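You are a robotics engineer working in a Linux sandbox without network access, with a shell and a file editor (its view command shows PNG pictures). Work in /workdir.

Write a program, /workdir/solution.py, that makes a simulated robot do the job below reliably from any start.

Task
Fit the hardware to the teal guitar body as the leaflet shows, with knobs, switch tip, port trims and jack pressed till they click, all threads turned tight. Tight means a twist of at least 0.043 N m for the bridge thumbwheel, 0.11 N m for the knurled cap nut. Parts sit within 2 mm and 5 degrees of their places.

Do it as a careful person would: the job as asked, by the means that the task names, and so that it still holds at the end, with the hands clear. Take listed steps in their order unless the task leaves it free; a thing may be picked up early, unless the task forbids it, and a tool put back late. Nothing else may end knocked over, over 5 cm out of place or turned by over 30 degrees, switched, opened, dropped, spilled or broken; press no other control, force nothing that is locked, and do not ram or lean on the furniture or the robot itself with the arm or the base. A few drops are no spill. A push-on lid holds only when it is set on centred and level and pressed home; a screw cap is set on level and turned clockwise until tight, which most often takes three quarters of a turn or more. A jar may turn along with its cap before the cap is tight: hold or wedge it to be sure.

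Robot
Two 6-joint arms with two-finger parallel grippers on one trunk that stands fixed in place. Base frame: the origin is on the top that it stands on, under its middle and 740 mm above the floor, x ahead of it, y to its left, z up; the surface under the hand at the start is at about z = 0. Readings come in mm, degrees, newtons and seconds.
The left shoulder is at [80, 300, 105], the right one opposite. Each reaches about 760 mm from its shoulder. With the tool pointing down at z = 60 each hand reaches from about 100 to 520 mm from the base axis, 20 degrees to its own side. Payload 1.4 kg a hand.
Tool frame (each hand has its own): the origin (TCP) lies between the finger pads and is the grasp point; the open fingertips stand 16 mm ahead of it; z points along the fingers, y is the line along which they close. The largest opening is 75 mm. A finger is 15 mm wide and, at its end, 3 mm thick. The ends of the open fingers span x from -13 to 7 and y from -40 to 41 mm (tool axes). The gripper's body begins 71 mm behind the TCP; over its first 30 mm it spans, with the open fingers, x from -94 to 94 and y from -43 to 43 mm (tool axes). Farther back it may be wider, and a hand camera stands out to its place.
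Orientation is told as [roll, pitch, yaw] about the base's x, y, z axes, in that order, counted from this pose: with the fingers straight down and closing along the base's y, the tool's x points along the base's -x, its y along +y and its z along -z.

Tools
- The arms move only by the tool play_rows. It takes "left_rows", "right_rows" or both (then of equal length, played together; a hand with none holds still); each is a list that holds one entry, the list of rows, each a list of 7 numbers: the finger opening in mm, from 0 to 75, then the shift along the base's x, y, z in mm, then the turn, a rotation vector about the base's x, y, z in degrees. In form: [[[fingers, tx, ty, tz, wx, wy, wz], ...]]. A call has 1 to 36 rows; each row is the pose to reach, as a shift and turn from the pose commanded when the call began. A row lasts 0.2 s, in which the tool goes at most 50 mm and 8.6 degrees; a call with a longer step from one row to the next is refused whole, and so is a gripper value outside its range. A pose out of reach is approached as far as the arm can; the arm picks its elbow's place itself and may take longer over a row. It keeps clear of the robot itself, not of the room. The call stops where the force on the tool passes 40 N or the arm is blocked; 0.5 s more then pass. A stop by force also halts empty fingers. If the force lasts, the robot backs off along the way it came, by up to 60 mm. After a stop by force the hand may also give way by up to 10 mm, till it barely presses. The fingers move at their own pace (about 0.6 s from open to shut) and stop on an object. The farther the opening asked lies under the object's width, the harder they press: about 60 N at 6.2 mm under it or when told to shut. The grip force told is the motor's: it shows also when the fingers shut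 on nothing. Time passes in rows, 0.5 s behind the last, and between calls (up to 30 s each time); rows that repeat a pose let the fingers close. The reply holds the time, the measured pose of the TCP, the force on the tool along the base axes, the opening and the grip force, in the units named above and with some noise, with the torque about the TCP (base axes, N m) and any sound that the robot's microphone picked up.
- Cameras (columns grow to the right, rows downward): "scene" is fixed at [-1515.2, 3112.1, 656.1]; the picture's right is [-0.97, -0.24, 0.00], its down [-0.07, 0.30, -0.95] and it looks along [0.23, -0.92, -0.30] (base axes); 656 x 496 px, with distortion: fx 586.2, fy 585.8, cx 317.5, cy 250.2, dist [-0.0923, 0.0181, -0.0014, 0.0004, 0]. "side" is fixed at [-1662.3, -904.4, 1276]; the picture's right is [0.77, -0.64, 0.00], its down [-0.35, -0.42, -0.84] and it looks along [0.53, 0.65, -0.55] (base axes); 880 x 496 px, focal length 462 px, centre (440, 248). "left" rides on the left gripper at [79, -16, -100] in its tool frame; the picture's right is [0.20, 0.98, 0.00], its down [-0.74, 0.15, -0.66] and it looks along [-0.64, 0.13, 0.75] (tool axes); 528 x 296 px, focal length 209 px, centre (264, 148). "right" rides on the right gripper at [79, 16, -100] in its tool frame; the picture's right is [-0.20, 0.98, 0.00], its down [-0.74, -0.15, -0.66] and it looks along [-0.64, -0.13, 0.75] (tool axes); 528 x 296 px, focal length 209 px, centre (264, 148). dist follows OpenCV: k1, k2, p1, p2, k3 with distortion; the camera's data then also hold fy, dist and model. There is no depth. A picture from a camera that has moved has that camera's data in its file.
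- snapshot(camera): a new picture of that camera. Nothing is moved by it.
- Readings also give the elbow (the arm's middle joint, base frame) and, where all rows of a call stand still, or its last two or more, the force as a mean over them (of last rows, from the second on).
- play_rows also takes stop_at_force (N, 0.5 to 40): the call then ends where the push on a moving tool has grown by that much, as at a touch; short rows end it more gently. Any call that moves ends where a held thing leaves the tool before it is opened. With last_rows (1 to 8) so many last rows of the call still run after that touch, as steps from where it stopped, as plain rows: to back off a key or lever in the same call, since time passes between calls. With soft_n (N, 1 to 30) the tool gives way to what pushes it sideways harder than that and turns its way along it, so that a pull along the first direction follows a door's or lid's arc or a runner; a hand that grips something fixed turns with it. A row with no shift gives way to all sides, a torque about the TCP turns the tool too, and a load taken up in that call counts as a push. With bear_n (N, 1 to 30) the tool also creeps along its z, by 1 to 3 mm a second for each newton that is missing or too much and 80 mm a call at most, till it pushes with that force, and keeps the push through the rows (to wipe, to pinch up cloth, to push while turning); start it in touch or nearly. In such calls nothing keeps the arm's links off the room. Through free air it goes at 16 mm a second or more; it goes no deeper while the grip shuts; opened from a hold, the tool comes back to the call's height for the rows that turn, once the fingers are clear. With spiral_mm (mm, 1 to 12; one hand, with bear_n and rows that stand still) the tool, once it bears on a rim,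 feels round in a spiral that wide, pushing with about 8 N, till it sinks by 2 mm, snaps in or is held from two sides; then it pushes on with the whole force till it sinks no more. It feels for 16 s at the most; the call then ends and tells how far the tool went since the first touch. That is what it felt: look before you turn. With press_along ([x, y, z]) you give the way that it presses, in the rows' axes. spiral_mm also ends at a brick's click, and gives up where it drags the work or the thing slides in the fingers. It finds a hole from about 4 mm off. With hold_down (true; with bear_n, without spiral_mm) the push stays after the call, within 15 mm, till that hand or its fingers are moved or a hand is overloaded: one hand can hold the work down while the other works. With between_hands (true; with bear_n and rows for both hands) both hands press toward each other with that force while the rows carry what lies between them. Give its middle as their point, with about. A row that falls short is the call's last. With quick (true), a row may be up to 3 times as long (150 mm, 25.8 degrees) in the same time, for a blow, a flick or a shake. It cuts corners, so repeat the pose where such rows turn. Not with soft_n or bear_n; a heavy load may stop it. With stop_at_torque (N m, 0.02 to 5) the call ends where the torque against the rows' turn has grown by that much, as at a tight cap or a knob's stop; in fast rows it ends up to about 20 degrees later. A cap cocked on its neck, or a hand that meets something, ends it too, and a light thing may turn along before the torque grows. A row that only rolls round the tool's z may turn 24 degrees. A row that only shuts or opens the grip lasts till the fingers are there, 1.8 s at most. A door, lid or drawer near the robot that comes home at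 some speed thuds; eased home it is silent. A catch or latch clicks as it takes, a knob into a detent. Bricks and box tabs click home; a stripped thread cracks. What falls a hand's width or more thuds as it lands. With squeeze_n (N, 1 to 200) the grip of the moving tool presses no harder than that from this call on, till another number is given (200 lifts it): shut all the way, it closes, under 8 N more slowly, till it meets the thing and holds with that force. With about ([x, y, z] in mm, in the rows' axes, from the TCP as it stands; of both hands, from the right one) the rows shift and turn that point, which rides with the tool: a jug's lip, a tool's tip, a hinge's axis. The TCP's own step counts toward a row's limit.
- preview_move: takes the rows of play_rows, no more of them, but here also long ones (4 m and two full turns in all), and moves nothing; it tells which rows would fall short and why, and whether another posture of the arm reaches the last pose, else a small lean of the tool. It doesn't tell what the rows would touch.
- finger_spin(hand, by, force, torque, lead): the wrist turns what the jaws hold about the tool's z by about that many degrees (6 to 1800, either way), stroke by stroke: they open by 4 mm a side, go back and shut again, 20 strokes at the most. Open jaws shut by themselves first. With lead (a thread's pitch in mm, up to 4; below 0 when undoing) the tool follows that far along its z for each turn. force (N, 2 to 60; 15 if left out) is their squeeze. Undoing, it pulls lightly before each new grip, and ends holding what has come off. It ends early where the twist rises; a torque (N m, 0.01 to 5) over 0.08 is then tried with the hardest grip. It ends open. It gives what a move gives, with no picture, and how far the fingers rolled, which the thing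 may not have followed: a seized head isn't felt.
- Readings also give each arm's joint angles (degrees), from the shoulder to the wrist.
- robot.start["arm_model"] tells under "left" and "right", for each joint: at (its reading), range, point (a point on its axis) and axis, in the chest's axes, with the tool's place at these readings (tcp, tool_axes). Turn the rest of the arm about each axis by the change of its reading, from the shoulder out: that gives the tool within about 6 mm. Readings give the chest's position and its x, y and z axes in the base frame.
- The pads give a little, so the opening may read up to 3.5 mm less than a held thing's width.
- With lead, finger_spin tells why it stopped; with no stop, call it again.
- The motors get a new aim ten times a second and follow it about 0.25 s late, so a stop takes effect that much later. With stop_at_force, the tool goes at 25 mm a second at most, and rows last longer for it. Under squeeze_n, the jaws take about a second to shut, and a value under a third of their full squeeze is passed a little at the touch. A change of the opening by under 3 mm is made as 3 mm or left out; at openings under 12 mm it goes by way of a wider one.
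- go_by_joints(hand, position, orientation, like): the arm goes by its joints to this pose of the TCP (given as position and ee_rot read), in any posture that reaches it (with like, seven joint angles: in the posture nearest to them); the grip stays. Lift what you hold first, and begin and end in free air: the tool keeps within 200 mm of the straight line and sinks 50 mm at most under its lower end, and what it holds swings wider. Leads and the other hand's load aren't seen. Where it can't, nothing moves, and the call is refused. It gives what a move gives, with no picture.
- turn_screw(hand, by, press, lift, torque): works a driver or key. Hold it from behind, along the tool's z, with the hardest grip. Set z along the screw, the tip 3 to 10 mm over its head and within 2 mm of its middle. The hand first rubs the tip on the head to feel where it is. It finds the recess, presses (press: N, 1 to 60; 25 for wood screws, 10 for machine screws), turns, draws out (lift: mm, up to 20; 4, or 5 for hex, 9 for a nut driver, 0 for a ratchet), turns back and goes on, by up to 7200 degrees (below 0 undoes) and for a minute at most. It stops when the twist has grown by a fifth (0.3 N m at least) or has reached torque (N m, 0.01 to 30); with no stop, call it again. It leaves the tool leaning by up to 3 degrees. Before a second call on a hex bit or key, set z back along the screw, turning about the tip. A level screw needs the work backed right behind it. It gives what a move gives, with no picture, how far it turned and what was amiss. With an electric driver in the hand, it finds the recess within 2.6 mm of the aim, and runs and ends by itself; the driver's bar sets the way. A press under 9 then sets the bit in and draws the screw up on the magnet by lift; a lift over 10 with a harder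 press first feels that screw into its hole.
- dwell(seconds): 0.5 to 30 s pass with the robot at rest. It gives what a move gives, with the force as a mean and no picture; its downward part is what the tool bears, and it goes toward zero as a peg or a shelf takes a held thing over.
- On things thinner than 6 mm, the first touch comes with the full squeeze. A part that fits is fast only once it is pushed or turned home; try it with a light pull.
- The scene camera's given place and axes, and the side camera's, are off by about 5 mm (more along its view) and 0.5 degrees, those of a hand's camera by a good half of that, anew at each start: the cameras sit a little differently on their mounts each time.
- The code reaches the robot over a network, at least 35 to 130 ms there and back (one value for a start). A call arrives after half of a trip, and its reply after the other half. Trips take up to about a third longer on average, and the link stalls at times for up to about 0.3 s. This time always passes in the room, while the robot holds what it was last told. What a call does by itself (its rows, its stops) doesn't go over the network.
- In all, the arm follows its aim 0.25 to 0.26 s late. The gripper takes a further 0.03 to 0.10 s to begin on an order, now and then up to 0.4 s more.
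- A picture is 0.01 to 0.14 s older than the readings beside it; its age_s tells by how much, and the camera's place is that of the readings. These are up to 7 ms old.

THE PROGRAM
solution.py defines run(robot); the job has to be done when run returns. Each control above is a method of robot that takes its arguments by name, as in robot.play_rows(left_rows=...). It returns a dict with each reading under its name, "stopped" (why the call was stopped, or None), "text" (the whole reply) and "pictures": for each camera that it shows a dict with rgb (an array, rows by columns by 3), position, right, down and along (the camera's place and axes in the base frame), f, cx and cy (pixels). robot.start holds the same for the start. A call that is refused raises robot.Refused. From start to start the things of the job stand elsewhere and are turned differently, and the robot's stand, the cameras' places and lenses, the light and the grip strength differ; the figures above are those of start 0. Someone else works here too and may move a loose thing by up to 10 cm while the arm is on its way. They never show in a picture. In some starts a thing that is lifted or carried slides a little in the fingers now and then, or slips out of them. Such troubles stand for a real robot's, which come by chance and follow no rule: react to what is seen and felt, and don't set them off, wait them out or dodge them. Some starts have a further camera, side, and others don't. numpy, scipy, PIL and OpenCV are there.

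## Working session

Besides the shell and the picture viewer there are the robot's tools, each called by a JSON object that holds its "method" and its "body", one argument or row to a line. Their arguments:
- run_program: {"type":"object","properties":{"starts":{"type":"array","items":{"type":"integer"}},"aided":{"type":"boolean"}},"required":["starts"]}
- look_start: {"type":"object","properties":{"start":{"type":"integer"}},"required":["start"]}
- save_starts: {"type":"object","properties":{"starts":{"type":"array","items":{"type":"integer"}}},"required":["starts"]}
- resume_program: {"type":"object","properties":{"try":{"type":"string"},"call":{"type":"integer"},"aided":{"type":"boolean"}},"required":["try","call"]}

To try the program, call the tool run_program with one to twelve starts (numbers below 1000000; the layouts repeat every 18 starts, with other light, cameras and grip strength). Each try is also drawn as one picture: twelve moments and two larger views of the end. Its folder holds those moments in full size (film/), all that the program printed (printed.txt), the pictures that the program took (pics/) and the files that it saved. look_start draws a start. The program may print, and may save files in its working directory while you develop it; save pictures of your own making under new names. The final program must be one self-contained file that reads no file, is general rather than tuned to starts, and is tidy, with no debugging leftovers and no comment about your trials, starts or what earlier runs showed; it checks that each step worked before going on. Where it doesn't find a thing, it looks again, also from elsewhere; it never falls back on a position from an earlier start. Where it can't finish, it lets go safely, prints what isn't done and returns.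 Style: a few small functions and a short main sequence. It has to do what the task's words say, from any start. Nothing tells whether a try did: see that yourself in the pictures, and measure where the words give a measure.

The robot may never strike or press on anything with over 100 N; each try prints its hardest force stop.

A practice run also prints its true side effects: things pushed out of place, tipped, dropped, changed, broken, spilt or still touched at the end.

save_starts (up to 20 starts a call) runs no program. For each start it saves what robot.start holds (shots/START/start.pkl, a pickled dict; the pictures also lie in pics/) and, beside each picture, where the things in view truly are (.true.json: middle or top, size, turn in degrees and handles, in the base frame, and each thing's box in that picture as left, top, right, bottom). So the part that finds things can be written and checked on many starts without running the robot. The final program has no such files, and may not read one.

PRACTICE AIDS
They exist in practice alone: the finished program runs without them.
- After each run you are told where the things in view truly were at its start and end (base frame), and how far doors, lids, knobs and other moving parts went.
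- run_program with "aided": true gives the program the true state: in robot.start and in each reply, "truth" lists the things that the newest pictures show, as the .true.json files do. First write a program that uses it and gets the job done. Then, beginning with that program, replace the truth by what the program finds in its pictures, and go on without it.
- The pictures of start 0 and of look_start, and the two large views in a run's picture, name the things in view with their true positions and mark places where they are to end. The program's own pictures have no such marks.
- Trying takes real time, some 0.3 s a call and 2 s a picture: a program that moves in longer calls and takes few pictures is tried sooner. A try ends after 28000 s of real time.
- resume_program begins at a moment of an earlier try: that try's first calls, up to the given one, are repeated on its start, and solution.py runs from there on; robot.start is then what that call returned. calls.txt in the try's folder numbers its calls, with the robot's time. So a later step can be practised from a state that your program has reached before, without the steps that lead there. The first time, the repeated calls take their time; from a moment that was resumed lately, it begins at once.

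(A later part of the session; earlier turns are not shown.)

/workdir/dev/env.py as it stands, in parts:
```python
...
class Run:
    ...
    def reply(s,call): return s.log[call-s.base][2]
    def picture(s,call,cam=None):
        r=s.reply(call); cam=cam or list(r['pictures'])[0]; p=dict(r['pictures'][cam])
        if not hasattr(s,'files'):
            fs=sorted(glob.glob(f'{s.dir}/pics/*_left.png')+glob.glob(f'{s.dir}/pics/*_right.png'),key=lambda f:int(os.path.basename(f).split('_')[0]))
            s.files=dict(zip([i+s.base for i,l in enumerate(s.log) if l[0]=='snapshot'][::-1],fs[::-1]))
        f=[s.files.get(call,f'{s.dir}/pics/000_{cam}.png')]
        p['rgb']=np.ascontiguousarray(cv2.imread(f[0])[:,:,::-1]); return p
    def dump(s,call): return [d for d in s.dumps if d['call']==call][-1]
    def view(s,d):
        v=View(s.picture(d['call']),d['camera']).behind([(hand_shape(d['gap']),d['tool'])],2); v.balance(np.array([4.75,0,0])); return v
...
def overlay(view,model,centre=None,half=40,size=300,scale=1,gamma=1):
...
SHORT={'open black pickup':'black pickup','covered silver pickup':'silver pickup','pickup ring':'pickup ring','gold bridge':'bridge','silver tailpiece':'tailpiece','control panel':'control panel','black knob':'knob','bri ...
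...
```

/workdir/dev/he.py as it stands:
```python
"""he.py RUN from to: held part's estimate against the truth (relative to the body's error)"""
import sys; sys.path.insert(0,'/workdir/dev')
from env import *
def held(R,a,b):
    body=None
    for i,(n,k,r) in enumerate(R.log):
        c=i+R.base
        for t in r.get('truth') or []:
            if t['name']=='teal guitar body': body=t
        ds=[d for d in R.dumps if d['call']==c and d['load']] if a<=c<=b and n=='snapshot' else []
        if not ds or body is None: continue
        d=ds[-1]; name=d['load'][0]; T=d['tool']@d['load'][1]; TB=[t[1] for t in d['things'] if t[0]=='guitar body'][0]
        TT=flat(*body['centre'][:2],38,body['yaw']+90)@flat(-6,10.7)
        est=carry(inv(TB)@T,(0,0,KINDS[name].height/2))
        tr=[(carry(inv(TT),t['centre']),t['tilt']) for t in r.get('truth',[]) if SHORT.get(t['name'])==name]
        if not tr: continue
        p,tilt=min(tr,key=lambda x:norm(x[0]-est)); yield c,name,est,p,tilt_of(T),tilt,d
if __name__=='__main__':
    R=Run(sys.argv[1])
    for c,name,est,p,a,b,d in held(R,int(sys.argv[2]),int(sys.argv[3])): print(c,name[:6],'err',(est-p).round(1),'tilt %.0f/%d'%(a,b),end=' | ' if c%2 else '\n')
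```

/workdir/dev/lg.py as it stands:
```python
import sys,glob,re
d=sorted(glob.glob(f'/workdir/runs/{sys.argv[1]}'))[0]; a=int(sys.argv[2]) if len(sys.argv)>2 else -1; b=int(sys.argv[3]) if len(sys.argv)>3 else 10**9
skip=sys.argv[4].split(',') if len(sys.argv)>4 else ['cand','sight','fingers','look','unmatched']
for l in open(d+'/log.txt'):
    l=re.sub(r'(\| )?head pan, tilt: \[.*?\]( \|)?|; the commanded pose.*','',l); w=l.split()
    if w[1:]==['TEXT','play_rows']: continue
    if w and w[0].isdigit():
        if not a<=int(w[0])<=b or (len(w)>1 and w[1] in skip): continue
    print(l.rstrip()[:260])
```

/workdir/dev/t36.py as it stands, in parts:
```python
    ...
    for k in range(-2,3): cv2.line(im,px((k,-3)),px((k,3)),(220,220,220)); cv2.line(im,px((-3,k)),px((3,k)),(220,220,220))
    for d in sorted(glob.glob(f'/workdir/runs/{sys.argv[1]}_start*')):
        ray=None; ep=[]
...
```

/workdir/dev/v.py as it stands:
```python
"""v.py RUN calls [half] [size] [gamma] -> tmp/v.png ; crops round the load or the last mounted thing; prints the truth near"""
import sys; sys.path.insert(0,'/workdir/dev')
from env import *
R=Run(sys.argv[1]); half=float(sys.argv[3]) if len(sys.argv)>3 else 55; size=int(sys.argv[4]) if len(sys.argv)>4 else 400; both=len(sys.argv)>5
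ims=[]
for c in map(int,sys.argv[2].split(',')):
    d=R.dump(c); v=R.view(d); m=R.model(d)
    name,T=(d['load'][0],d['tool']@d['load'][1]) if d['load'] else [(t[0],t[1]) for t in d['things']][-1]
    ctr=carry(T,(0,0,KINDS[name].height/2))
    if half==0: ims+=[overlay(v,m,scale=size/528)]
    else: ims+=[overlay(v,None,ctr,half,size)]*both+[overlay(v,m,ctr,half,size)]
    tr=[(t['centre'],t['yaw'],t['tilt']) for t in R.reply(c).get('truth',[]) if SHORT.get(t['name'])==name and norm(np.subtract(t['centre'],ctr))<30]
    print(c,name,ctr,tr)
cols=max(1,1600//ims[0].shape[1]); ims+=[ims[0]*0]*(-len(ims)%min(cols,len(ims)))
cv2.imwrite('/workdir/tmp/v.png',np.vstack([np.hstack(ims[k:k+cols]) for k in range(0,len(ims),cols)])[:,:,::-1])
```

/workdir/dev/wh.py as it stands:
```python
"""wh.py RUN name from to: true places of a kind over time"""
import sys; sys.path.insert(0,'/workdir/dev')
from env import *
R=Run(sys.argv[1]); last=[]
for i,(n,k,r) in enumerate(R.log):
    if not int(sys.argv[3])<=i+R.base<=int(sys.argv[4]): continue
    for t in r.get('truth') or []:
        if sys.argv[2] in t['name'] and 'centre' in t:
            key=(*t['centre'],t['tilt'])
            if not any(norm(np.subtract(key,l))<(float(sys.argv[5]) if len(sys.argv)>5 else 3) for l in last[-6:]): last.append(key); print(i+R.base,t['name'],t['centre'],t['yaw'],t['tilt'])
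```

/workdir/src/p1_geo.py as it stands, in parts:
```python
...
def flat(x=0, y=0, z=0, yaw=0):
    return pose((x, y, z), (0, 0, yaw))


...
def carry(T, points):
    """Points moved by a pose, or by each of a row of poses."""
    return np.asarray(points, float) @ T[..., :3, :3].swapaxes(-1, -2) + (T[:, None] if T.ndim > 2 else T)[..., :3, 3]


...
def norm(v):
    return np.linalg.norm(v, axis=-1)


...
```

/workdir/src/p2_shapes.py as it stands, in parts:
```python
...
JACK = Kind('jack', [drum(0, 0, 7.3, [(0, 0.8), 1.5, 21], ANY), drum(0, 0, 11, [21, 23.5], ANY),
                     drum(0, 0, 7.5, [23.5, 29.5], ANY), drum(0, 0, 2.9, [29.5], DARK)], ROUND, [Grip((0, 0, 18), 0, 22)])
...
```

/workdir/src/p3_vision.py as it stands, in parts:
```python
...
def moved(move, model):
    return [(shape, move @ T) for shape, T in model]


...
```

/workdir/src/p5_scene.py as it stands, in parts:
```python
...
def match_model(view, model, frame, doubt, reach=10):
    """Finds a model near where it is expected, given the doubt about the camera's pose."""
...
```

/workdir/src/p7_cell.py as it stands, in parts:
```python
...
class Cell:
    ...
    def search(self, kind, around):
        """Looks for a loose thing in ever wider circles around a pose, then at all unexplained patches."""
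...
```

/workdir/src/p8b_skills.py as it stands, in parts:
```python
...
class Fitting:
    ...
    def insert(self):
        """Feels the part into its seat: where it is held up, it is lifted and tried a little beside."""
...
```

View /workdir/tmp/v.png

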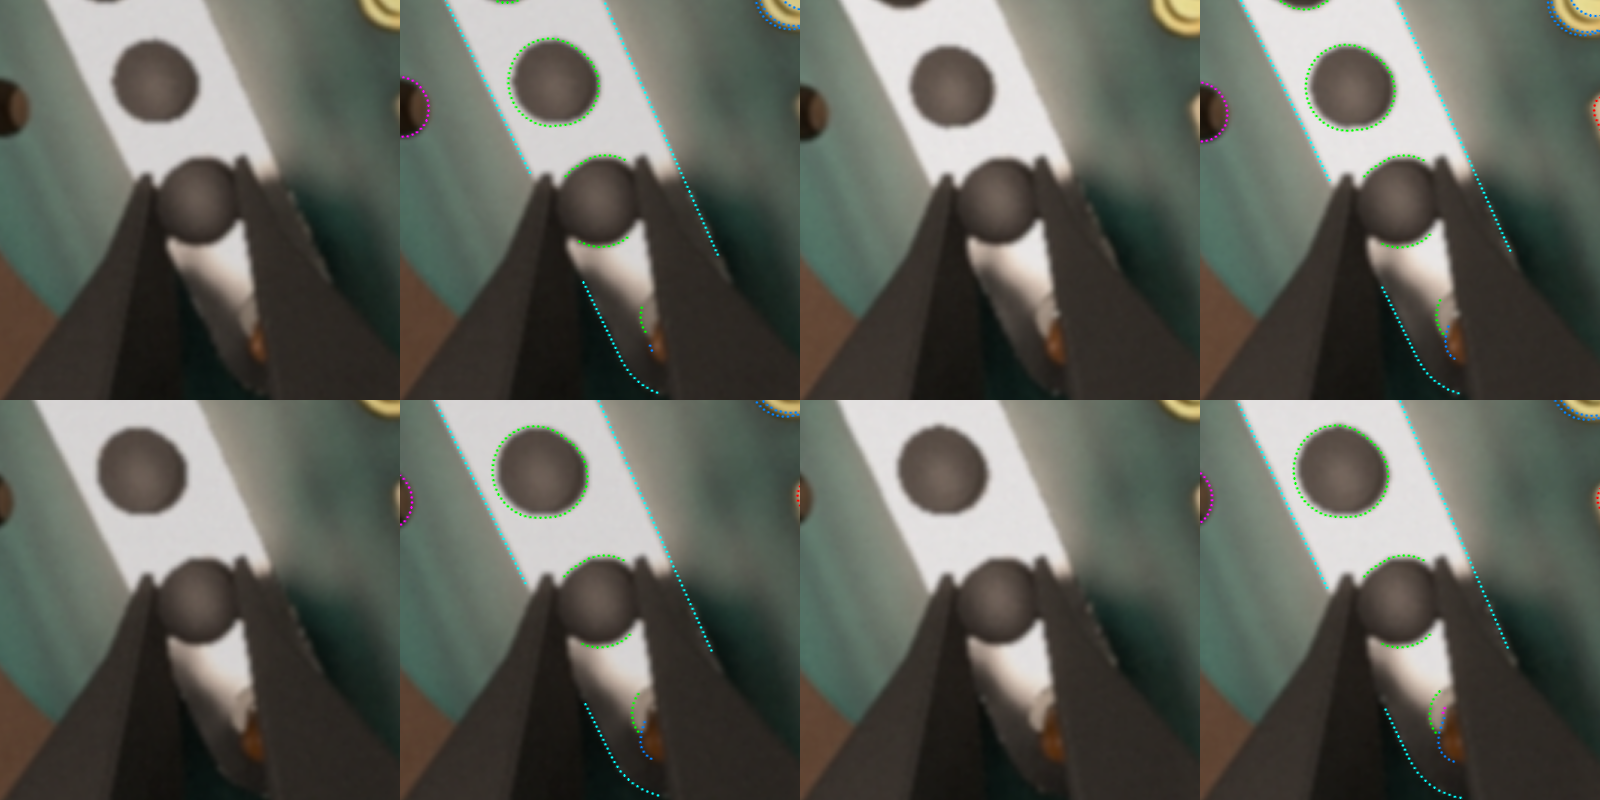

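```bash
cd /workdir; S=cand,sight,fingers,look,unmatched,line,focus,TEXT,locate,push; f(){ echo "== $1 $2"; python3 dev/lg.py $1 $2 $3 $S | grep -v "load True.*0.00 -\?0.00\]$" | cut -c1-140 | head -${4:-12}; python3 dev/he.py $1 $2 $(($2+60)) | head -5; echo; }; f 018_start32 1160 1260; f 018_start32 1640 1720; f 018_start31 1660 1740;  f 018_start31 1215 1300; f 018_start25 875 960; f 018_start34 750 830
```

```text
== 018_start32 1160
1165 at grasp [-0.05 -0.71 -0.46 0.04 0.05 -0.04]
1166 gripped 17.7 19 [0.70 0.30 1.20]
1170 load False 0.92 31 [-0.73 0.12 0.02 -0.00 -0.04 -0.00]
1173 load False 0.71 31 [-0.21 0.00 0.01 0.00 -0.01 0.00]
1173 SLIP 0.71 1.00 [-1.47 0.31 2.31 -0.00 -0.02 -0.00]
1175 load False 1.00 31 [0.02 0.14 0.01 -0.01 -0.01 -0.01]
1183 load False 0.93 32 [0.22 -0.19 0.01 0.03 -0.01 0.01]
1183 PROBE knob -7.51 [0.26 -0.49 -0.83] [4.62 1.33 4.89 0.16 -0.27 0.10] [0.40 0.10 0.70]
1192 TRY knob 0 [0.00 0.00] [-0.53 0.21 10.2 -0.19 -0.13 0.14] 12.4 [1.70 -2.50 14.6]
1202 TRY knob 1 [0.00 0.00] [0.03 0.48 10.2 0.19 0.07 -0.04] 12.4 [2.30 -2.70 10.8]
1209 TRY knob 2 [-0.22 0.45] [-0.56 0.79 10.3 -0.06 -0.11 -0.05] 12.4 [1.70 -1.80 10.2]
1218 TRY knob 3 [0.53 -0.32] [0.35 0.04 10.2 0.23 -0.00 -0.11] 12.4 [0.80 -3.00 9.90]
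1169 knob err [-0.4 -1.1 -0. ] tilt 0/0 | 1170 knob err [ 0.9 -0.4  0.2] tilt 0/0
1173 knob err [ 1.5 -1.5 -2.2] tilt 0/0 | 1175 knob err [ 1.  -1.6 -2.1] tilt 0/0 | 1183 knob err [ 0.8 -1.4 -2. ] tilt 0/0 | 1187 knob err [ 1.1 -0.9 -2.5] tilt 0/0 | 1192 knob err [ 0.6 -1.5 -2.7] tilt 0/0
1195 knob err [ 1.3 -1.2 -1.8] tilt 0/0 | 1197 knob err [ 0.5 -1.4 -2.6] tilt 0/0 | 1202 knob err [ 1.2 -1.3 -2.7] tilt 0/0
1205 knob err [ 1.2 -1.3 -2.5] tilt 0/0 | 1209 knob err [ 0.6 -0.9 -2.6] tilt 0/0 | 1212 knob err [ 0.6 -1.5 -2.2] tilt 0/0
1214 knob err [ 1.1 -1.  -2.2] tilt 0/0

== 018_start32 1640
1644 at grasp [-0.31 -0.03 -0.09 0.18 0.17 -0.06]
1645 gripped 29.2 31 [-1.10 -0.80 -0.90]
1650 load False 0.77 133 [0.45 0.12 -0.01 0.07 0.00 -0.01]
1653 load False 0.78 133 [-0.02 0.02 -0.01 0.02 0.00 -0.01]
1656 load False 0.81 133 [0.04 -0.02 -0.01 0.04 -0.00 0.00]
1661 load False 0.83 133 [0.01 -0.01 -0.02 -0.01 -0.01 -0.01]
1661 PROBE small port trim -0.47 [-0.12 0.53 -0.84] [-5.99 -0.28 11.5 -0.20 0.08 -0.14] [3.80 -0.60 4.40]
1673 TRY small port trim 0 [0.00 0.00] [0.28 0.63 12.0 -0.03 -0.33 0.23] 12.0 [4.40 -0.20 7.00]
1684 TRY small port trim 1 [0.00 0.00] [0.09 0.10 12.1 0.17 0.01 0.04] 12.0 [-0.10 1.20 4.50]
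1691 TRY small port trim 2 [0.10 -0.49] [-0.09 -0.77 12.1 -0.02 0.34 0.09] 12.0 [3.30 0.50 8.10]
1703 TRY small port trim 3 [-0.43 0.45] [-1.03 1.06 12.1 -0.56 -0.09 0.27] 12.0 [1.60 -0.70 8.50]
1715 TRY small port trim 4 [0.61 0.04] [0.03 -0.23 12.1 -0.48 0.14 0.09] 12.0 [2.10 -0.30 5.20]

== 018_start31 1660
1667 at grasp [0.38 0.37 1.02 0.06 -0.07 0.04]
1668 gripped 29.4 31 [0.20 -0.40 -0.20]
1672 load False 0.84 137 [0.63 0.05 -0.01 -0.03 -0.00 0.01]
1675 load False 0.82 138 [0.01 -0.01 -0.02 -0.01 -0.01 0.01]
1677 load False 0.82 138 [0.02 -0.01 -0.02 0.02 0.01 -0.00]
1684 load False 0.86 138 [-0.01 0.00 -0.02 0.03 -0.02 0.00]
1684 PROBE small port trim -0.68 [-0.04 0.53 -0.85] [-3.91 -1.81 11.3 0.05 -0.07 -0.28] [0.80 0.50 5.50]
1697 TRY small port trim 0 [0.00 0.00] [-0.57 -0.05 11.9 -0.14 -0.02 0.07] 12.0 [2.10 0.30 6.50]
1706 TRY small port trim 1 [0.00 0.00] [-0.05 0.24 11.9 0.08 0.02 0.05] 12.0 [3.10 1.90 7.50]
1713 TRY small port trim 2 [0.03 -0.50] [-1.45 -0.93 11.9 -0.02 -0.13 0.04] 12.0 [3.10 1.80 9.00]
1724 TRY small port trim 3 [-0.37 0.50] [-0.76 0.85 11.9 -0.21 0.05 -0.12] 12.0 [1.00 0.40 7.20]
1736 TRY small port trim 4 [0.61 -0.04] [-0.17 0.11 11.9 -0.12 -0.11 0.18] 12.0 [0.60 0.30 5.00]
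1684 small  err [-28.7 -83.   11. ] tilt 0/0
1688 small  err [-24.4 -81.7  14.3] tilt 0/0
1691 small  err [-24.4 -81.7  14.7] tilt 0/0 | 1697 small  err [-25.3 -81.2  11.6] tilt 0/0 | 1699 small  err [-25.3 -81.3  14.1] tilt 0/0 | 1702 small  err [-24.4 -80.3  15.3] tilt 0/0
1706 small  err [-24.8 -81.   11.7] tilt 0/0
1710 small  err [-25.1 -81.6  13.7] tilt 0/0

== 018_start31 1215
1215 load False 0.56 108 [0.02 -0.30 -0.01 0.01 0.02 -0.20]
1220 put down [348.5 -610.9 -0.57] 0.32 [1.90 -2.30 5.20]
1222 PLAN jack right 114.3 True 39.0 41.5 [361.4 -603.5] 35
1231 at grasp [-0.16 0.76 0.78 0.07 -0.03 0.02]
1232 gripped 20.4 22 [-0.80 -0.10 -0.70]
1237 load False 0.75 98 [-0.55 0.00 -0.00 0.01 0.04 0.03]
1240 load False 0.74 98 [-0.01 -0.00 0.00 0.01 0.03 0.03]
1244 load False 0.79 98 [0.01 0.00 0.01 0.01 -0.01 0.04]
1244 PROBE jack 0.99 [0.15 -0.02 -0.99] [-2.05 -4.15 22.0 -1.02 -0.49 0.36] [-0.60 -0.40 2.50]
1255 TRY jack 0 [0.00 0.00] [1.90 -2.28 21.0 -0.78 -0.42 0.54] 21.0 [0.10 1.20 4.00]
1262 TRY jack 1 [0.00 0.00] [0.32 -1.19 21.0 -0.26 0.01 0.22] 21.0 [-1.00 0.90 2.30]
1268 TRY jack 2 [0.31 -0.40] [0.37 -2.28 21.0 -0.44 -0.06 0.22] 21.0 [0.70 1.20 3.00]
1215 jack err [-2.5 -1.4 -0.7] tilt 81/81 | 1248 jack err [ 0.5  1.6 -0.4] tilt 0/2
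1250 jack err [0.1 0.8 0. ] tilt 0/2
1255 jack err [ 0.4  1.3 -0.2] tilt 1/1 | 1259 jack err [ 0.5  1.4 -0. ] tilt 0/2 | 1262 jack err [ 0.9  1.2 -0.2] tilt 0/1
1265 jack err [ 0.6  0.9 -0.4] tilt 0/2 | 1268 jack err [ 1.   1.2 -0.2] tilt 0/1
1270 jack err [ 0.6  0.7 -0.1] tilt 0/2

== 018_start25 875
880 at grasp [-0.11 -0.45 0.79 -0.13 0.02 0.05]
881 gripped 4.90 6 [0.30 0.30 -0.30]
885 load False 0.63 506 [0.52 0.04 0.16 0.30 -0.18 0.24]
888 load False 0.65 507 [-0.07 0.09 0.16 0.01 -0.23 0.02]
890 load False 0.68 507 [-0.05 0.01 0.16 -0.06 -0.22 -0.07]
895 load False 0.67 507 [-0.01 0.00 0.10 -0.24 -0.27 0.14]
895 PROBE control panel 0.60 [0.49 0.08 -0.87] [2.98 0.38 18.6 0.41 0.00 -0.10] [1.20 0.60 9.50]
907 SLIP 0.45 0.69 [0.32 -0.20 -0.21 -0.77 -1.24 0.26]
907 TRY control panel 0 [0.00 0.00] [-1.06 -1.20 18.5 0.42 -1.16 -0.25] 18.0 [3.40 -1.30 9.90]
910 load False 0.70 509 [0.02 -0.15 -0.00 0.38 -0.03 -0.06]
913 load False 0.69 509 [-0.01 0.04 -0.01 0.12 -0.01 0.04]
919 load False 0.67 507 [-0.34 0.27 -0.05 -0.40 -0.59 0.58]
884 contro err [ 0.8 -2.  -0.3] tilt 0/0
885 contro err [-0.1 -0.7 -0.3] tilt 0/0 | 888 contro err [ 0.7 -0.6 -0. ] tilt 0/0
890 contro err [ 0.5 -1.3 -0.3] tilt 0/0
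895 contro err [-0.1 -0.6  1.1] tilt 0/0 | 899 contro err [-0.2  0.2  0.7] tilt 0/0 | 902 contro err [-0.1 -0.5  0.7] tilt 0/1
907 contro err [-0.5 -0.2  1. ] tilt 1/0 | 910 contro err [ 0.2 -0.7  1. ] tilt 0/2

== 018_start34 750
750 STROKE 2248.0 0.04 -0.10 14.6 [0.60 0.30 0.80] stopped in row 4 (right hand): the torque grew by the amount asked
753 INSPECT cap nut 0.80 79 1.14 [0.00 0.10 0.89 1.77 -0.22 0.01]
753 CHECKPOINT cap nut real 1663 cpu 87
753 PLAN thumbwheel right 1.06 True 0.00 0.00 [227.8 -706.2] 31
758 at grasp [-0.33 0.20 1.23 -0.15 -0.15 0.10]
759 gripped 16.5 18 [0.30 0.30 -0.20]
763 load False 0.63 60 [-0.94 -0.03 -0.00 -0.01 0.02 -0.00]
766 load False 0.68 59 [-0.02 -0.07 -0.01 0.01 0.00 0.00]
769 load False 0.65 59 [-0.02 -0.02 -0.00 0.00 0.02 0.01]
775 load False 0.69 59 [-0.03 -0.04 -0.00 0.01 0.01 0.01]
775 PROBE thumbwheel 0.20 [-0.13 -0.55 -0.83] [4.17 -0.42 18.0 0.16 -0.04 0.04] [-2.20 -0.50 6.00]
786 TRY thumbwheel 0 [0.00 0.00] [-1.08 0.77 17.6 0.58 -0.04 -0.21] 17.8 [1.50 -0.30 8.40]
```

```bash
cd /workdir; python3 dev/v.py 018_start32 1183,1661,1684,1715 45 400 1; cp tmp/v.png tmp/w.png;  python3 dev/v.py 018_start31 1262,1691,1706,1782 45 400 1; python3 -c "
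import cv2,numpy as np
cv2.imwrite('tmp/v.png',np.vstack([cv2.imread('tmp/w.png'),cv2.imread('tmp/v.png')])[:, :][::1])"
```

```text
1183 knob [248.33 154.38  55.95] [([256.0, 162.0, 58.0], -25.0, 0)]
1661 small port trim [452.14 163.23  44.98] []
1684 small port trim [458.2  163.56  45.51] []
1715 small port trim [458.16 163.31  45.57] []
1262 jack [ 208.29 -232.56   52.91] [([211.0, -234.0, 53.0], -129.0, 1)]
1691 small port trim [ 439.97 -302.51   48.81] []
1706 small port trim [ 439.59 -301.8    45.72] []
1782 small port trim [ 441.28 -303.12   35.82] []
```

View /workdir/tmp/v.png

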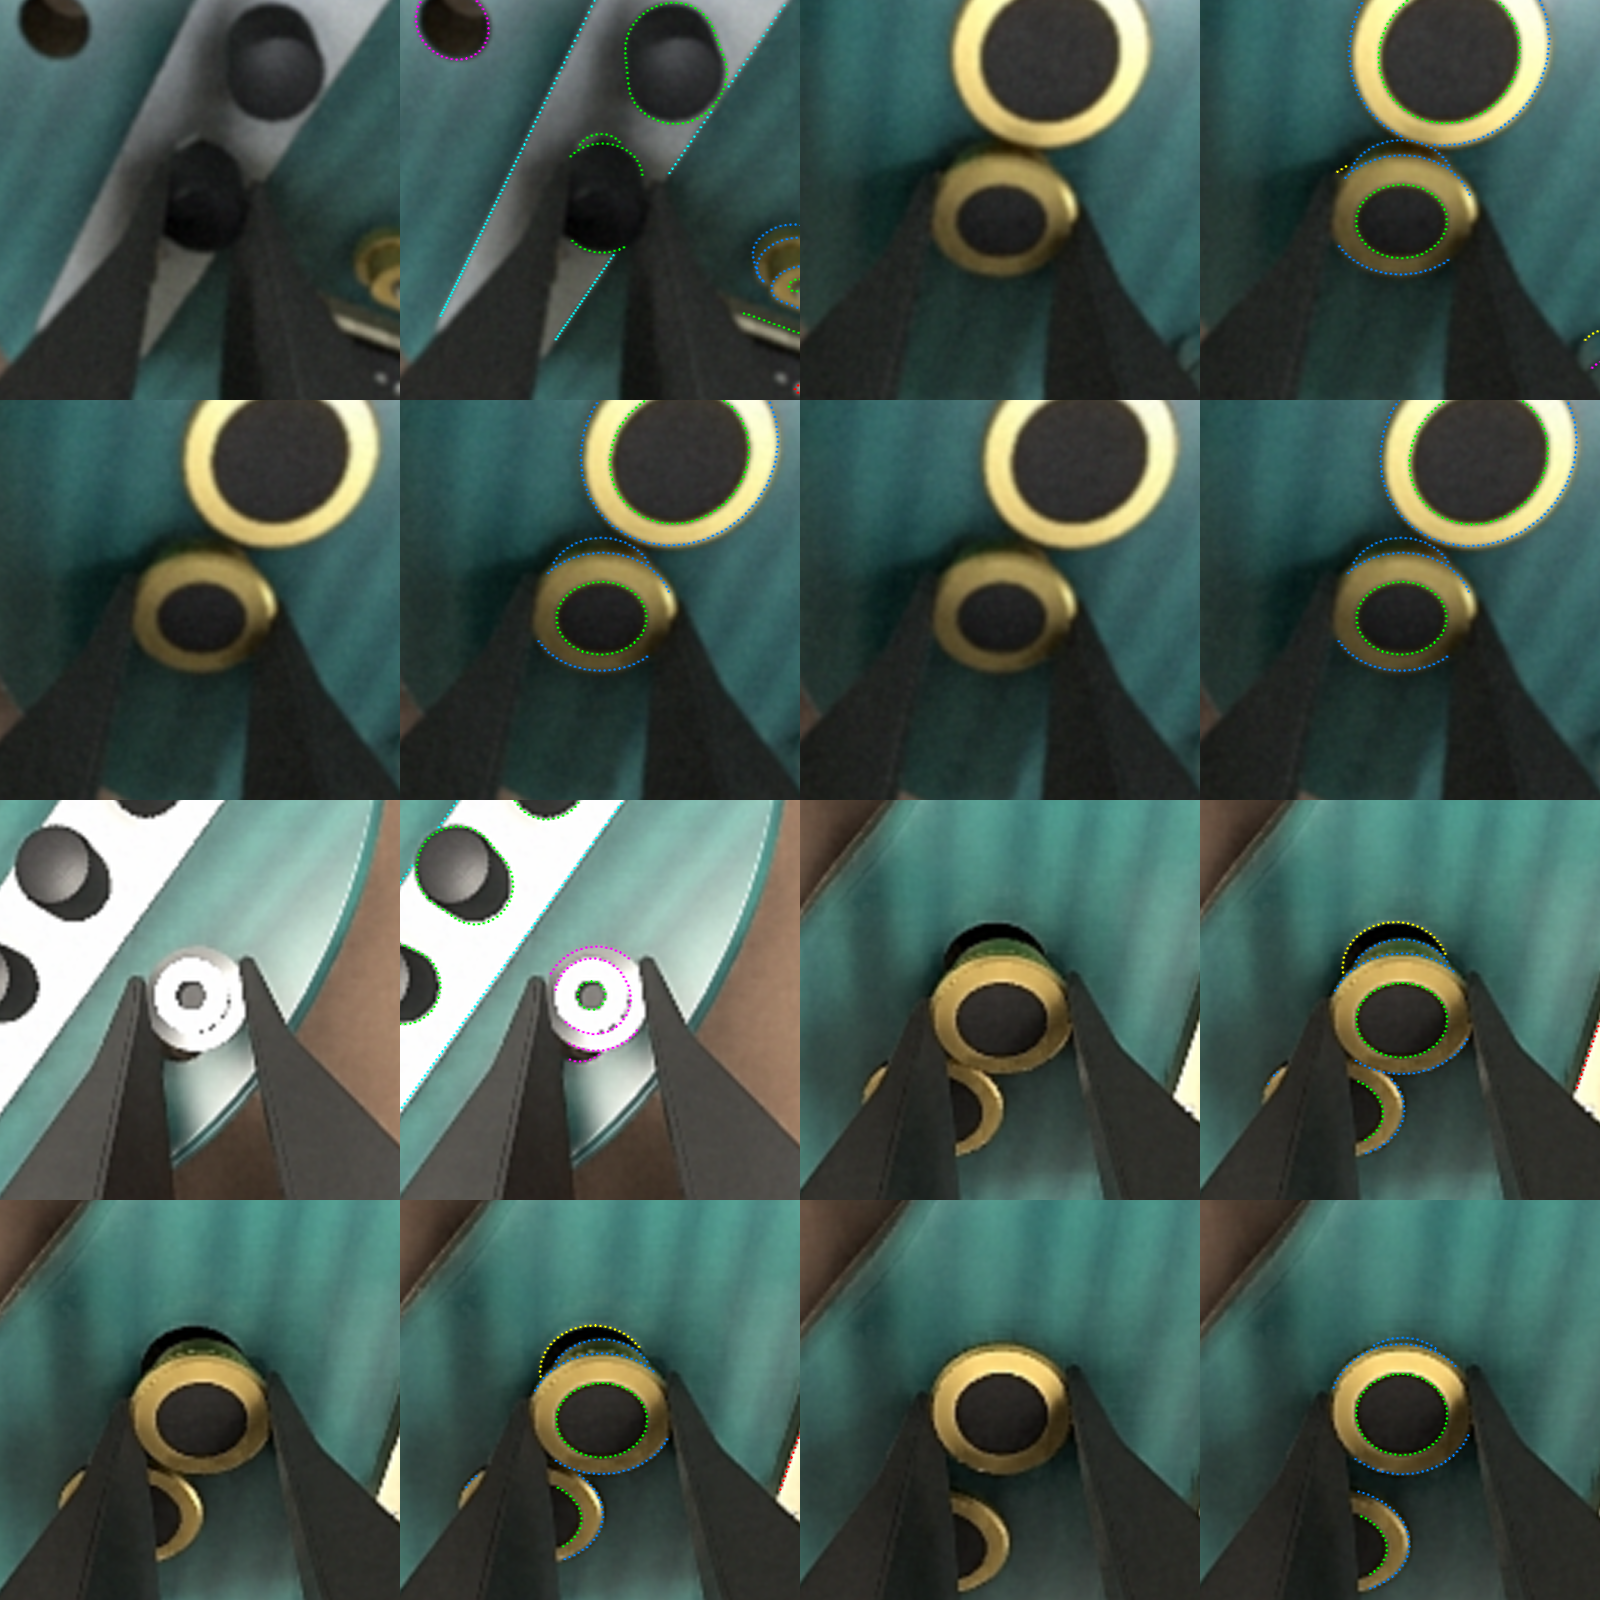

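```bash
cd /workdir; n=$(grep -m1 "jack is gone" runs/018_start25/log.txt | cut -d' ' -f1); python3 dev/lg.py 018_start25 $((n-3)) $((n+14)) fingers | grep -i "jack" | cut -c1-160 | head -30; python3 dev/wh.py 018_start25 jack 0 2000; grep "jack is gone" runs/018_start25/log.txt | cut -d' ' -f1 | paste -sd,; grep "jack is gone" runs/018_start24/log.txt | cut -d' ' -f1 | paste -sd,; cat dev/z.py | head -20
```

```text
1564 PLAN jack left 183.1 False 0.00 0.00 [233.7 8.46] 35
1566 unmatched jack 0.36 90
1566 cand jack 24 [245.4 7.03] 0.65 0.20 106 1.00 [0.18 0.06 -0.06]
1566 cand jack 1 [249.2 7.48] 0.82 0.34 91 1.00 [0.18 0.06 -0.06]
1566 cand jack 1 [249.2 7.48] 0.82 0.24 102 1.00 [0.18 0.06 -0.06]
1566 PRINT jack: the jack is gone
1568 cand jack 24 [248.7 7.79] 0.62 0.21 70 1.00 [0.20 0.07 -0.04]
1568 cand jack 1 [247.3 8.74] 0.76 0.29 68 1.00 [0.20 0.07 -0.04]
1568 cand jack 1 [247.3 8.74] 0.76 0.31 69 1.00 [0.20 0.07 -0.04]
1570 cand jack 24 [246.0 9.76] 0.63 0.26 96 1.00 [0.01 0.06 -0.06]
1570 cand jack 1 [248.5 7.37] 0.85 0.54 81 1.00 [0.01 0.06 -0.06]
1570 cand jack 1 [248.5 7.37] 0.85 0.33 90 1.00 [0.01 0.06 -0.06]
1570 new jack [248.8 7.09] -9.82 0.46
1570 sight jack 0.52 81 0.19 [0.14 -0.12 -0.72 0.00 0.06 0.46]
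1570 PLAN jack left 183.3 False 0.00 0.00 [234.1 9.54] 35
1572 unmatched jack 0.37 88
1572 cand jack 24 [246.4 7.41] 0.66 0.19 106 1.00 [0.15 0.06 -0.06]
1572 cand jack 1 [250.3 7.55] 0.84 0.29 90 1.00 [0.15 0.06 -0.06]
1572 cand jack 1 [250.3 7.55] 0.84 0.27 102 1.00 [0.15 0.06 -0.06]
1572 PRINT jack: the jack is gone
1574 cand jack 24 [244.3 10.2] 0.77 0.33 65 1.00 [0.02 0.08 -0.09]
1574 cand jack 1 [249.6 7.91] 0.84 0.62 57 1.00 [0.02 0.08 -0.09]
1574 cand jack 1 [249.6 7.91] 0.84 0.36 64 1.00 [0.02 0.08 -0.09]
1574 new jack [246.7 8.49] -6.28 0.51
1574 sight jack 0.59 56 0.73 [3.21 -1.30 -3.68 -0.00 -0.01 0.45]
1574 PLAN jack left 183.4 False 0.00 0.00 [232.1 9.79] 35
1576 unmatched jack 0.38 88
1576 cand jack 24 [246.0 6.94] 0.68 0.16 109 1.00 [0.14 0.07 -0.06]
1576 cand jack 1 [249.8 7.29] 0.87 0.30 91 1.00 [0.14 0.07 -0.06]
1576 cand jack 1 [249.8 7.29] 0.87 0.27 102 1.00 [0.14 0.07 -0.06]
18 jack socket [254.0, 14.0, 10.0] 121.0 80
1566,1572,1576,1584,1588,1592,1596,1600,1602,1606,1618,1624
1469,1499
"""z.py size item... ; item = RUN:call:kind(load|name prefix):half[:dx,dy,dz][:o]"""
import sys; sys.path.insert(0,'/workdir/dev')
from env import *
size=int(sys.argv[1]); ims=[]; Rs={}
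for it in sys.argv[2:]:
    w=it.split(':'); R=Rs.setdefault(w[0],None) or Run(w[0]); Rs[w[0]]=R
    d=min(R.dumps,key=lambda d:abs(d['call']-int(w[1]))); v=R.view(d); v.rgb=R.picture(d['call'])['rgb'].astype(np.float32)
    if w[2]!='load' and not any(w[2] in t[0] for t in d['things']): print('no',it); continue
    name,T=(d['load'][0],d['tool']@d['load'][1]) if w[2]=='load' else min([(t[0],t[1]) for t in d['things'] if w[2] in t[0]],key=lambda t:norm(t[1][:3,3]-d['tool'][:3,3]))
    off=np.array(eval(w[4]),float) if len(w)>4 and w[4] else (0,0,KINDS[name].height/2)
    ims.append(overlay(v,R.model(d) if len(w)>5 else None,carry(T,off),float(w[3]),size,gamma=0.8))
cols=1600//size; ims+=[ims[0]*0]*(-len(ims)%min(cols,len(ims)))
cv2.imwrite('/workdir/tmp/v.png',np.vstack([np.hstack(ims[k:k+cols]) for k in range(0,len(ims),cols)])[:,:,::-1])
```

```bash
cd /workdir; python3 - <<'E'
import sys; sys.path.insert(0,'dev')
from env import *
ims=[]
for run,calls in (('018_start25',(1566,1570,1574,1584)),('018_start24',(1469,1474,1476,1499))):
    R=Run(run)
    for c in calls:
        d=R.dump(c); v=R.view(d); dd=max([e for e in R.dumps if e['call']<=c and any(t[0]=='jack' for t in e['things'])],key=lambda e:e['call'])
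        T=[t[1] for t in dd['things'] if t[0]=='jack'][-1]; m=[(JACK.shape,T)]
        mt=match_model(v,m,flat(*T[:2,3]),np.array([0.6,0.13])); print(c,mt.support,mt.count)
        ctr=carry(mt.move@T,(0,0,15)); v.rgb=R.picture(c)['rgb'].astype(np.float32)
        ims+=[overlay(v,None,ctr,28,400),overlay(v,moved(mt.move,m),ctr,28,400)]
cv2.imwrite('/workdir/tmp/v.png',np.vstack([np.hstack(ims[k:k+4]) for k in range(0,len(ims),4)])[:,:,::-1])
E
```

```text
1566 0.3652021469239243 90
1570 0.5397394215604857 81
1574 0.5751741794600377 56
1584 0.3848603462856659 88
1469 0.6370796136432945 116
1474 0.6703845172606047 119
1476 0.7992260635324852 114
1499 0.4430828565486038 124
```

View /workdir/tmp/v.png

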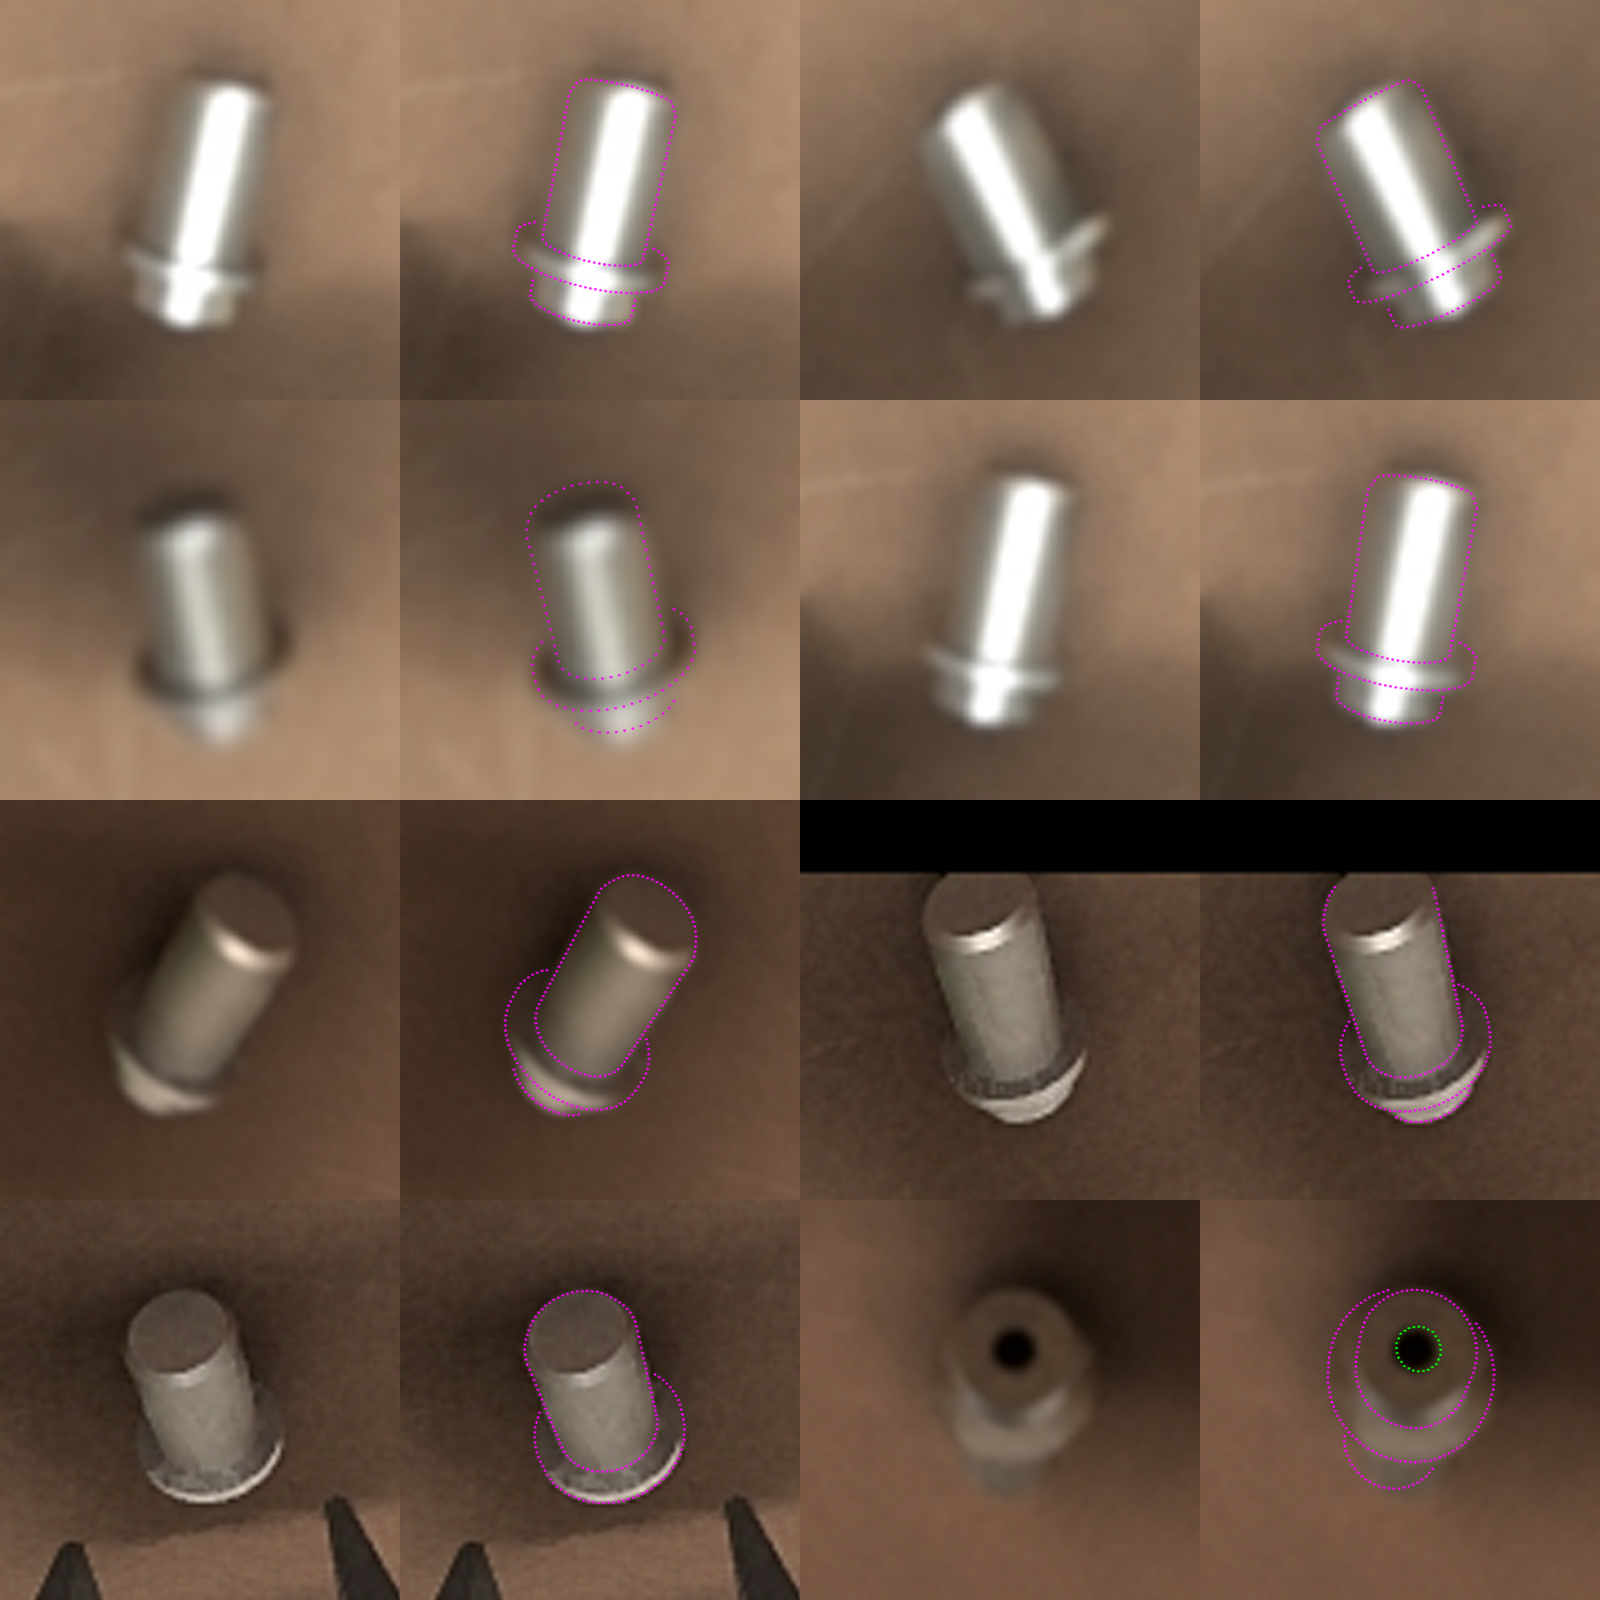

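```bash
cd /workdir; cat > dev/t37.py <<'E'
import sys,re; sys.path.insert(0,'/workdir/dev')
from env import *
ims=[]
for d in sorted(glob.glob(f'/workdir/runs/{sys.argv[1]}_start*')):
    R=None; L=open(d+'/log.txt').read().split('\n')
    for j,l in enumerate(L):
        m=re.match(r'(\d+) PRINT ([a-z ]+): the ([a-z ]+) (is gone|is not where it was|was moved)',l)
        if not m or m[3]=='jack' or not re.search(sys.argv[2],m[4]): continue
        R=R or Run(os.path.basename(d)); c=int(m[1]); name=m[3]
        plan=[x for x in L[:j] if ' PLAN ' in x][-1]; at=np.array([float(x) for x in re.findall(r'\[(.*?)\]',plan)[0].split()])
        tr=[(i,t['centre']) for i in range(R.base,c+1) for t in R.reply(i).get('truth') or [] if SHORT.get(t['name'])==name]
        near_=[x for x in tr if norm(x[1][:2]-at)<25]; now=[x for x in tr if x[0]==c]
        print(d[-7:],c,name,m[4],'planned',at,'truth then',near_[-1:] ,'now',[x[1] for x in now],[x.split(' ',1)[1][:60] for x in L[j-6:j] if x.startswith(m[1]+' ') and (name in x or 'focus' in x) and 'cand' not in x])
E
python3 dev/t37.py 018 'gone|not where' | cut -c1-330;  python3 dev/t37.py 018 moved | cut -c1-200
```

```text
start23 362 cap nut is gone planned [ 272.7 -257.3] truth then [] now [[287.0, -234.0, 27.0], [327.0, -235.0, 27.0]] []
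start23 849 bridge is gone planned [536.4 462.1] truth then [(849, [553.0, 472.0, 6.0])] now [[553.0, 472.0, 6.0]] ['sight bridge 0.60 81 13.8 [4.42 10.2 0.34 -0.00 -0.00 0.09]', 'unmatched bridge 0.00 0', 'new bridge [541.3 473.7] 88.3 0.53', 'sight bridge 0.92 158 0.51 [-0.42 -0.09 0.60 0.05 0.13 0.02]']
start24 121 silver pickup is gone planned [ 90.5 -54.5] truth then [(119, [103.0, -54.0, 12.0])] now [[154.0, -136.0, 12.0]] ['new silver pickup [140.2 -137.4] 104.1 0.77', 'sight silver pickup 0.94 259 5.56 [-2.70 0.81 3.90 -0.85 0.4']
start24 1705 small port trim is gone planned [579.4 590.2] truth then [(1468, [588.0, 593.0, 8.0])] now [] ['unmatched small port trim 0.09 143']
start28 1220 large port trim is gone planned [379.9 135.9] truth then [(932, [384.0, 140.0, 8.0])] now [] ['sight large port trim 0.59 112 0.83 [2.81 0.98 -1.36 -0.25 0']
start28 1225 large port trim is gone planned [516.  158.1] truth then [] now [[384.0, 140.0, 8.0]] ['gone large port trim [516.0 158.1] 0.13', 'new large port trim [386.6 145.1] 0.92 0.73', 'sight large port trim 0.92 144 1.04 [1.36 0.81 1.41 0.34 -0.']
start29 1270 small port trim is not where it was planned [519.8  68.9] truth then [] now [[467.0, -222.0, 34.0]] ['unmatched small port trim 0.05 132', 'gone small port trim [519.9 68.9] 0.14', 'focus 0.01 139 [-0.77 1.27 0.01 -0.00 -0.00 -0.00]']
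start29 1273 small port trim is gone planned [519.9  68.9] truth then [] now [[467.0, -222.0, 34.0]] ['unmatched small port trim 0.05 109', 'gone small port trim [519.9 68.9] 0.03']
start30 220 pickup ring is not where it was planned [ 132.6 -697.5] truth then [(217, [143.0, -698.0, 4.0])] now [[290.0, -537.0, 4.0], [134.0, -789.0, 4.0]] ['unmatched pickup ring 0.12 396', 'gone pickup ring [133.7 -694.7] 0.12', 'focus 0.05 397 [-0.37 -2.85 0.01 0.00 -0.00 0.19]']
start30 267 pickup ring is gone planned [ 133.5 -694.9] truth then [(217, [143.0, -698.0, 4.0])] now [[351.0, -288.0, 42.0], [134.0, -789.0, 4.0]] ['gone pickup ring [133.5 -694.9] 0.03', 'new pickup ring [121.8 -786.8] 5.30 0.57', 'sight pickup ring 0.93 215 3.46 [0.39 1.43 1.27 0.95 0.23 -0']
start30 793 bridge is gone planned [  66.1 -161.2] truth then [(793, [62.0, -157.0, 6.0])] now [[62.0, -157.0, 6.0]] []
start34 451 cap nut is gone planned [ 308.9 -725.7] truth then [(451, [301.0, -705.0, 27.0])] now [[301.0, -705.0, 27.0], [341.0, -704.0, 27.0]] []
start34 1144 control panel is not where it was planned [363.1 -12.9] truth then [] now [[323.0, -14.0, 18.0]] ['unmatched control panel 0.01 214', 'sight control panel 0.92 104 1.03 [0.23 -0.55 -0.46 -0.15 0.', 'focus 0.00 133 [-0.56 0.38 0.00 -0.00 -0.00 0.05]']
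start34 1317 knob is gone planned [  89.2 -127.3] truth then [(1315, [81.0, -128.0, 9.0])] now [[78.0, -44.0, 9.0], [616.0, 157.0, 9.0], [255.0, -177.0, 51.0], [132.0, -123.0, 9.0]] ['unmatched knob 0.04 48', 'sight knob 1.00 56 1.19 [1.15 1.10 -2.48 0.09 -0.07 0.04]', 'gone knob [89.2 -127.3] 0.24']
start19 821 bridge was moved planned [139.7 122.2] truth then [(821, [142.0, 134.0, 6.0])] now [[142.0, 134.0, 6.0]] ['sight bridge 0.93 131 8.26 [-5.22 9.99 4.12 -0.04 0.03 1.16]']
start24 433 cap nut was moved planned [358.3 -40.8] truth then [(324, [371.0, -38.0, 72.0])] now [[401.0, 398.0, 56.0]] ['sight cap nut 0.60 774 15.2 [2.24 -13.5 -2.08 -0.20 0.63 -1.']
start24 741 bridge was moved planned [363.2 663. ] truth then [(741, [374.0, 675.0, 6.0])] now [[374.0, 675.0, 6.0]] ['sight bridge 0.80 150 10.7 [1.77 8.56 2.26 -0.69 0.09 0.07]']
start24 845 switch tip was moved planned [448.  -56.2] truth then [(845, [452.0, -44.0, 29.0])] now [[452.0, -44.0, 29.0]] ['sight switch tip 0.70 298 7.40 [-8.78 8.44 0.81 0.64 0.32 -0']
start28 1214 large port trim was moved planned [386.2 145.4] truth then [(932, [384.0, 140.0, 8.0])] now [] ['sight large port trim 0.86 203 15.3 [-3.66 -4.90 -6.71 -0.50']
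start28 1216 large port trim was moved planned [380.2 137.2] truth then [(932, [384.0, 140.0, 8.0])] now [] ['sight large port trim 0.92 183 7.94 [6.82 8.52 1.29 -0.08 0.']
start28 1218 large port trim was moved planned [387.5 146.4] truth then [(932, [384.0, 140.0, 8.0])] now [] ['sight large port trim 0.91 206 16.5 [-4.13 -6.17 -8.86 -0.75']
start29 715 bridge was moved planned [245.2  24.8] truth then [(715, [239.0, 34.0, 6.0])] now [[239.0, 34.0, 6.0]] []
start30 795 bridge was moved planned [  66.5 -161. ] truth then [(795, [62.0, -157.0, 6.0])] now [[62.0, -157.0, 6.0]] ['sight bridge 0.72 134 8.61 [-9.14 4.85 -8.07 0.04 -0.02 -0.0']
start31 889 bridge was moved planned [150.3  80.5] truth then [(889, [148.0, 90.0, 6.0])] now [[148.0, 90.0, 6.0]] []
start31 891 bridge was moved planned [140.   82.4] truth then [(891, [148.0, 90.0, 6.0])] now [[148.0, 90.0, 6.0]] []
start32 872 bridge was moved planned [545.1 398.6] truth then [(872, [557.0, 416.0, 6.0])] now [[557.0, 416.0, 6.0]] ['sight bridge 0.79 141 10.7 [5.01 8.63 2.14 -0.25 0.50 0.22]']
```

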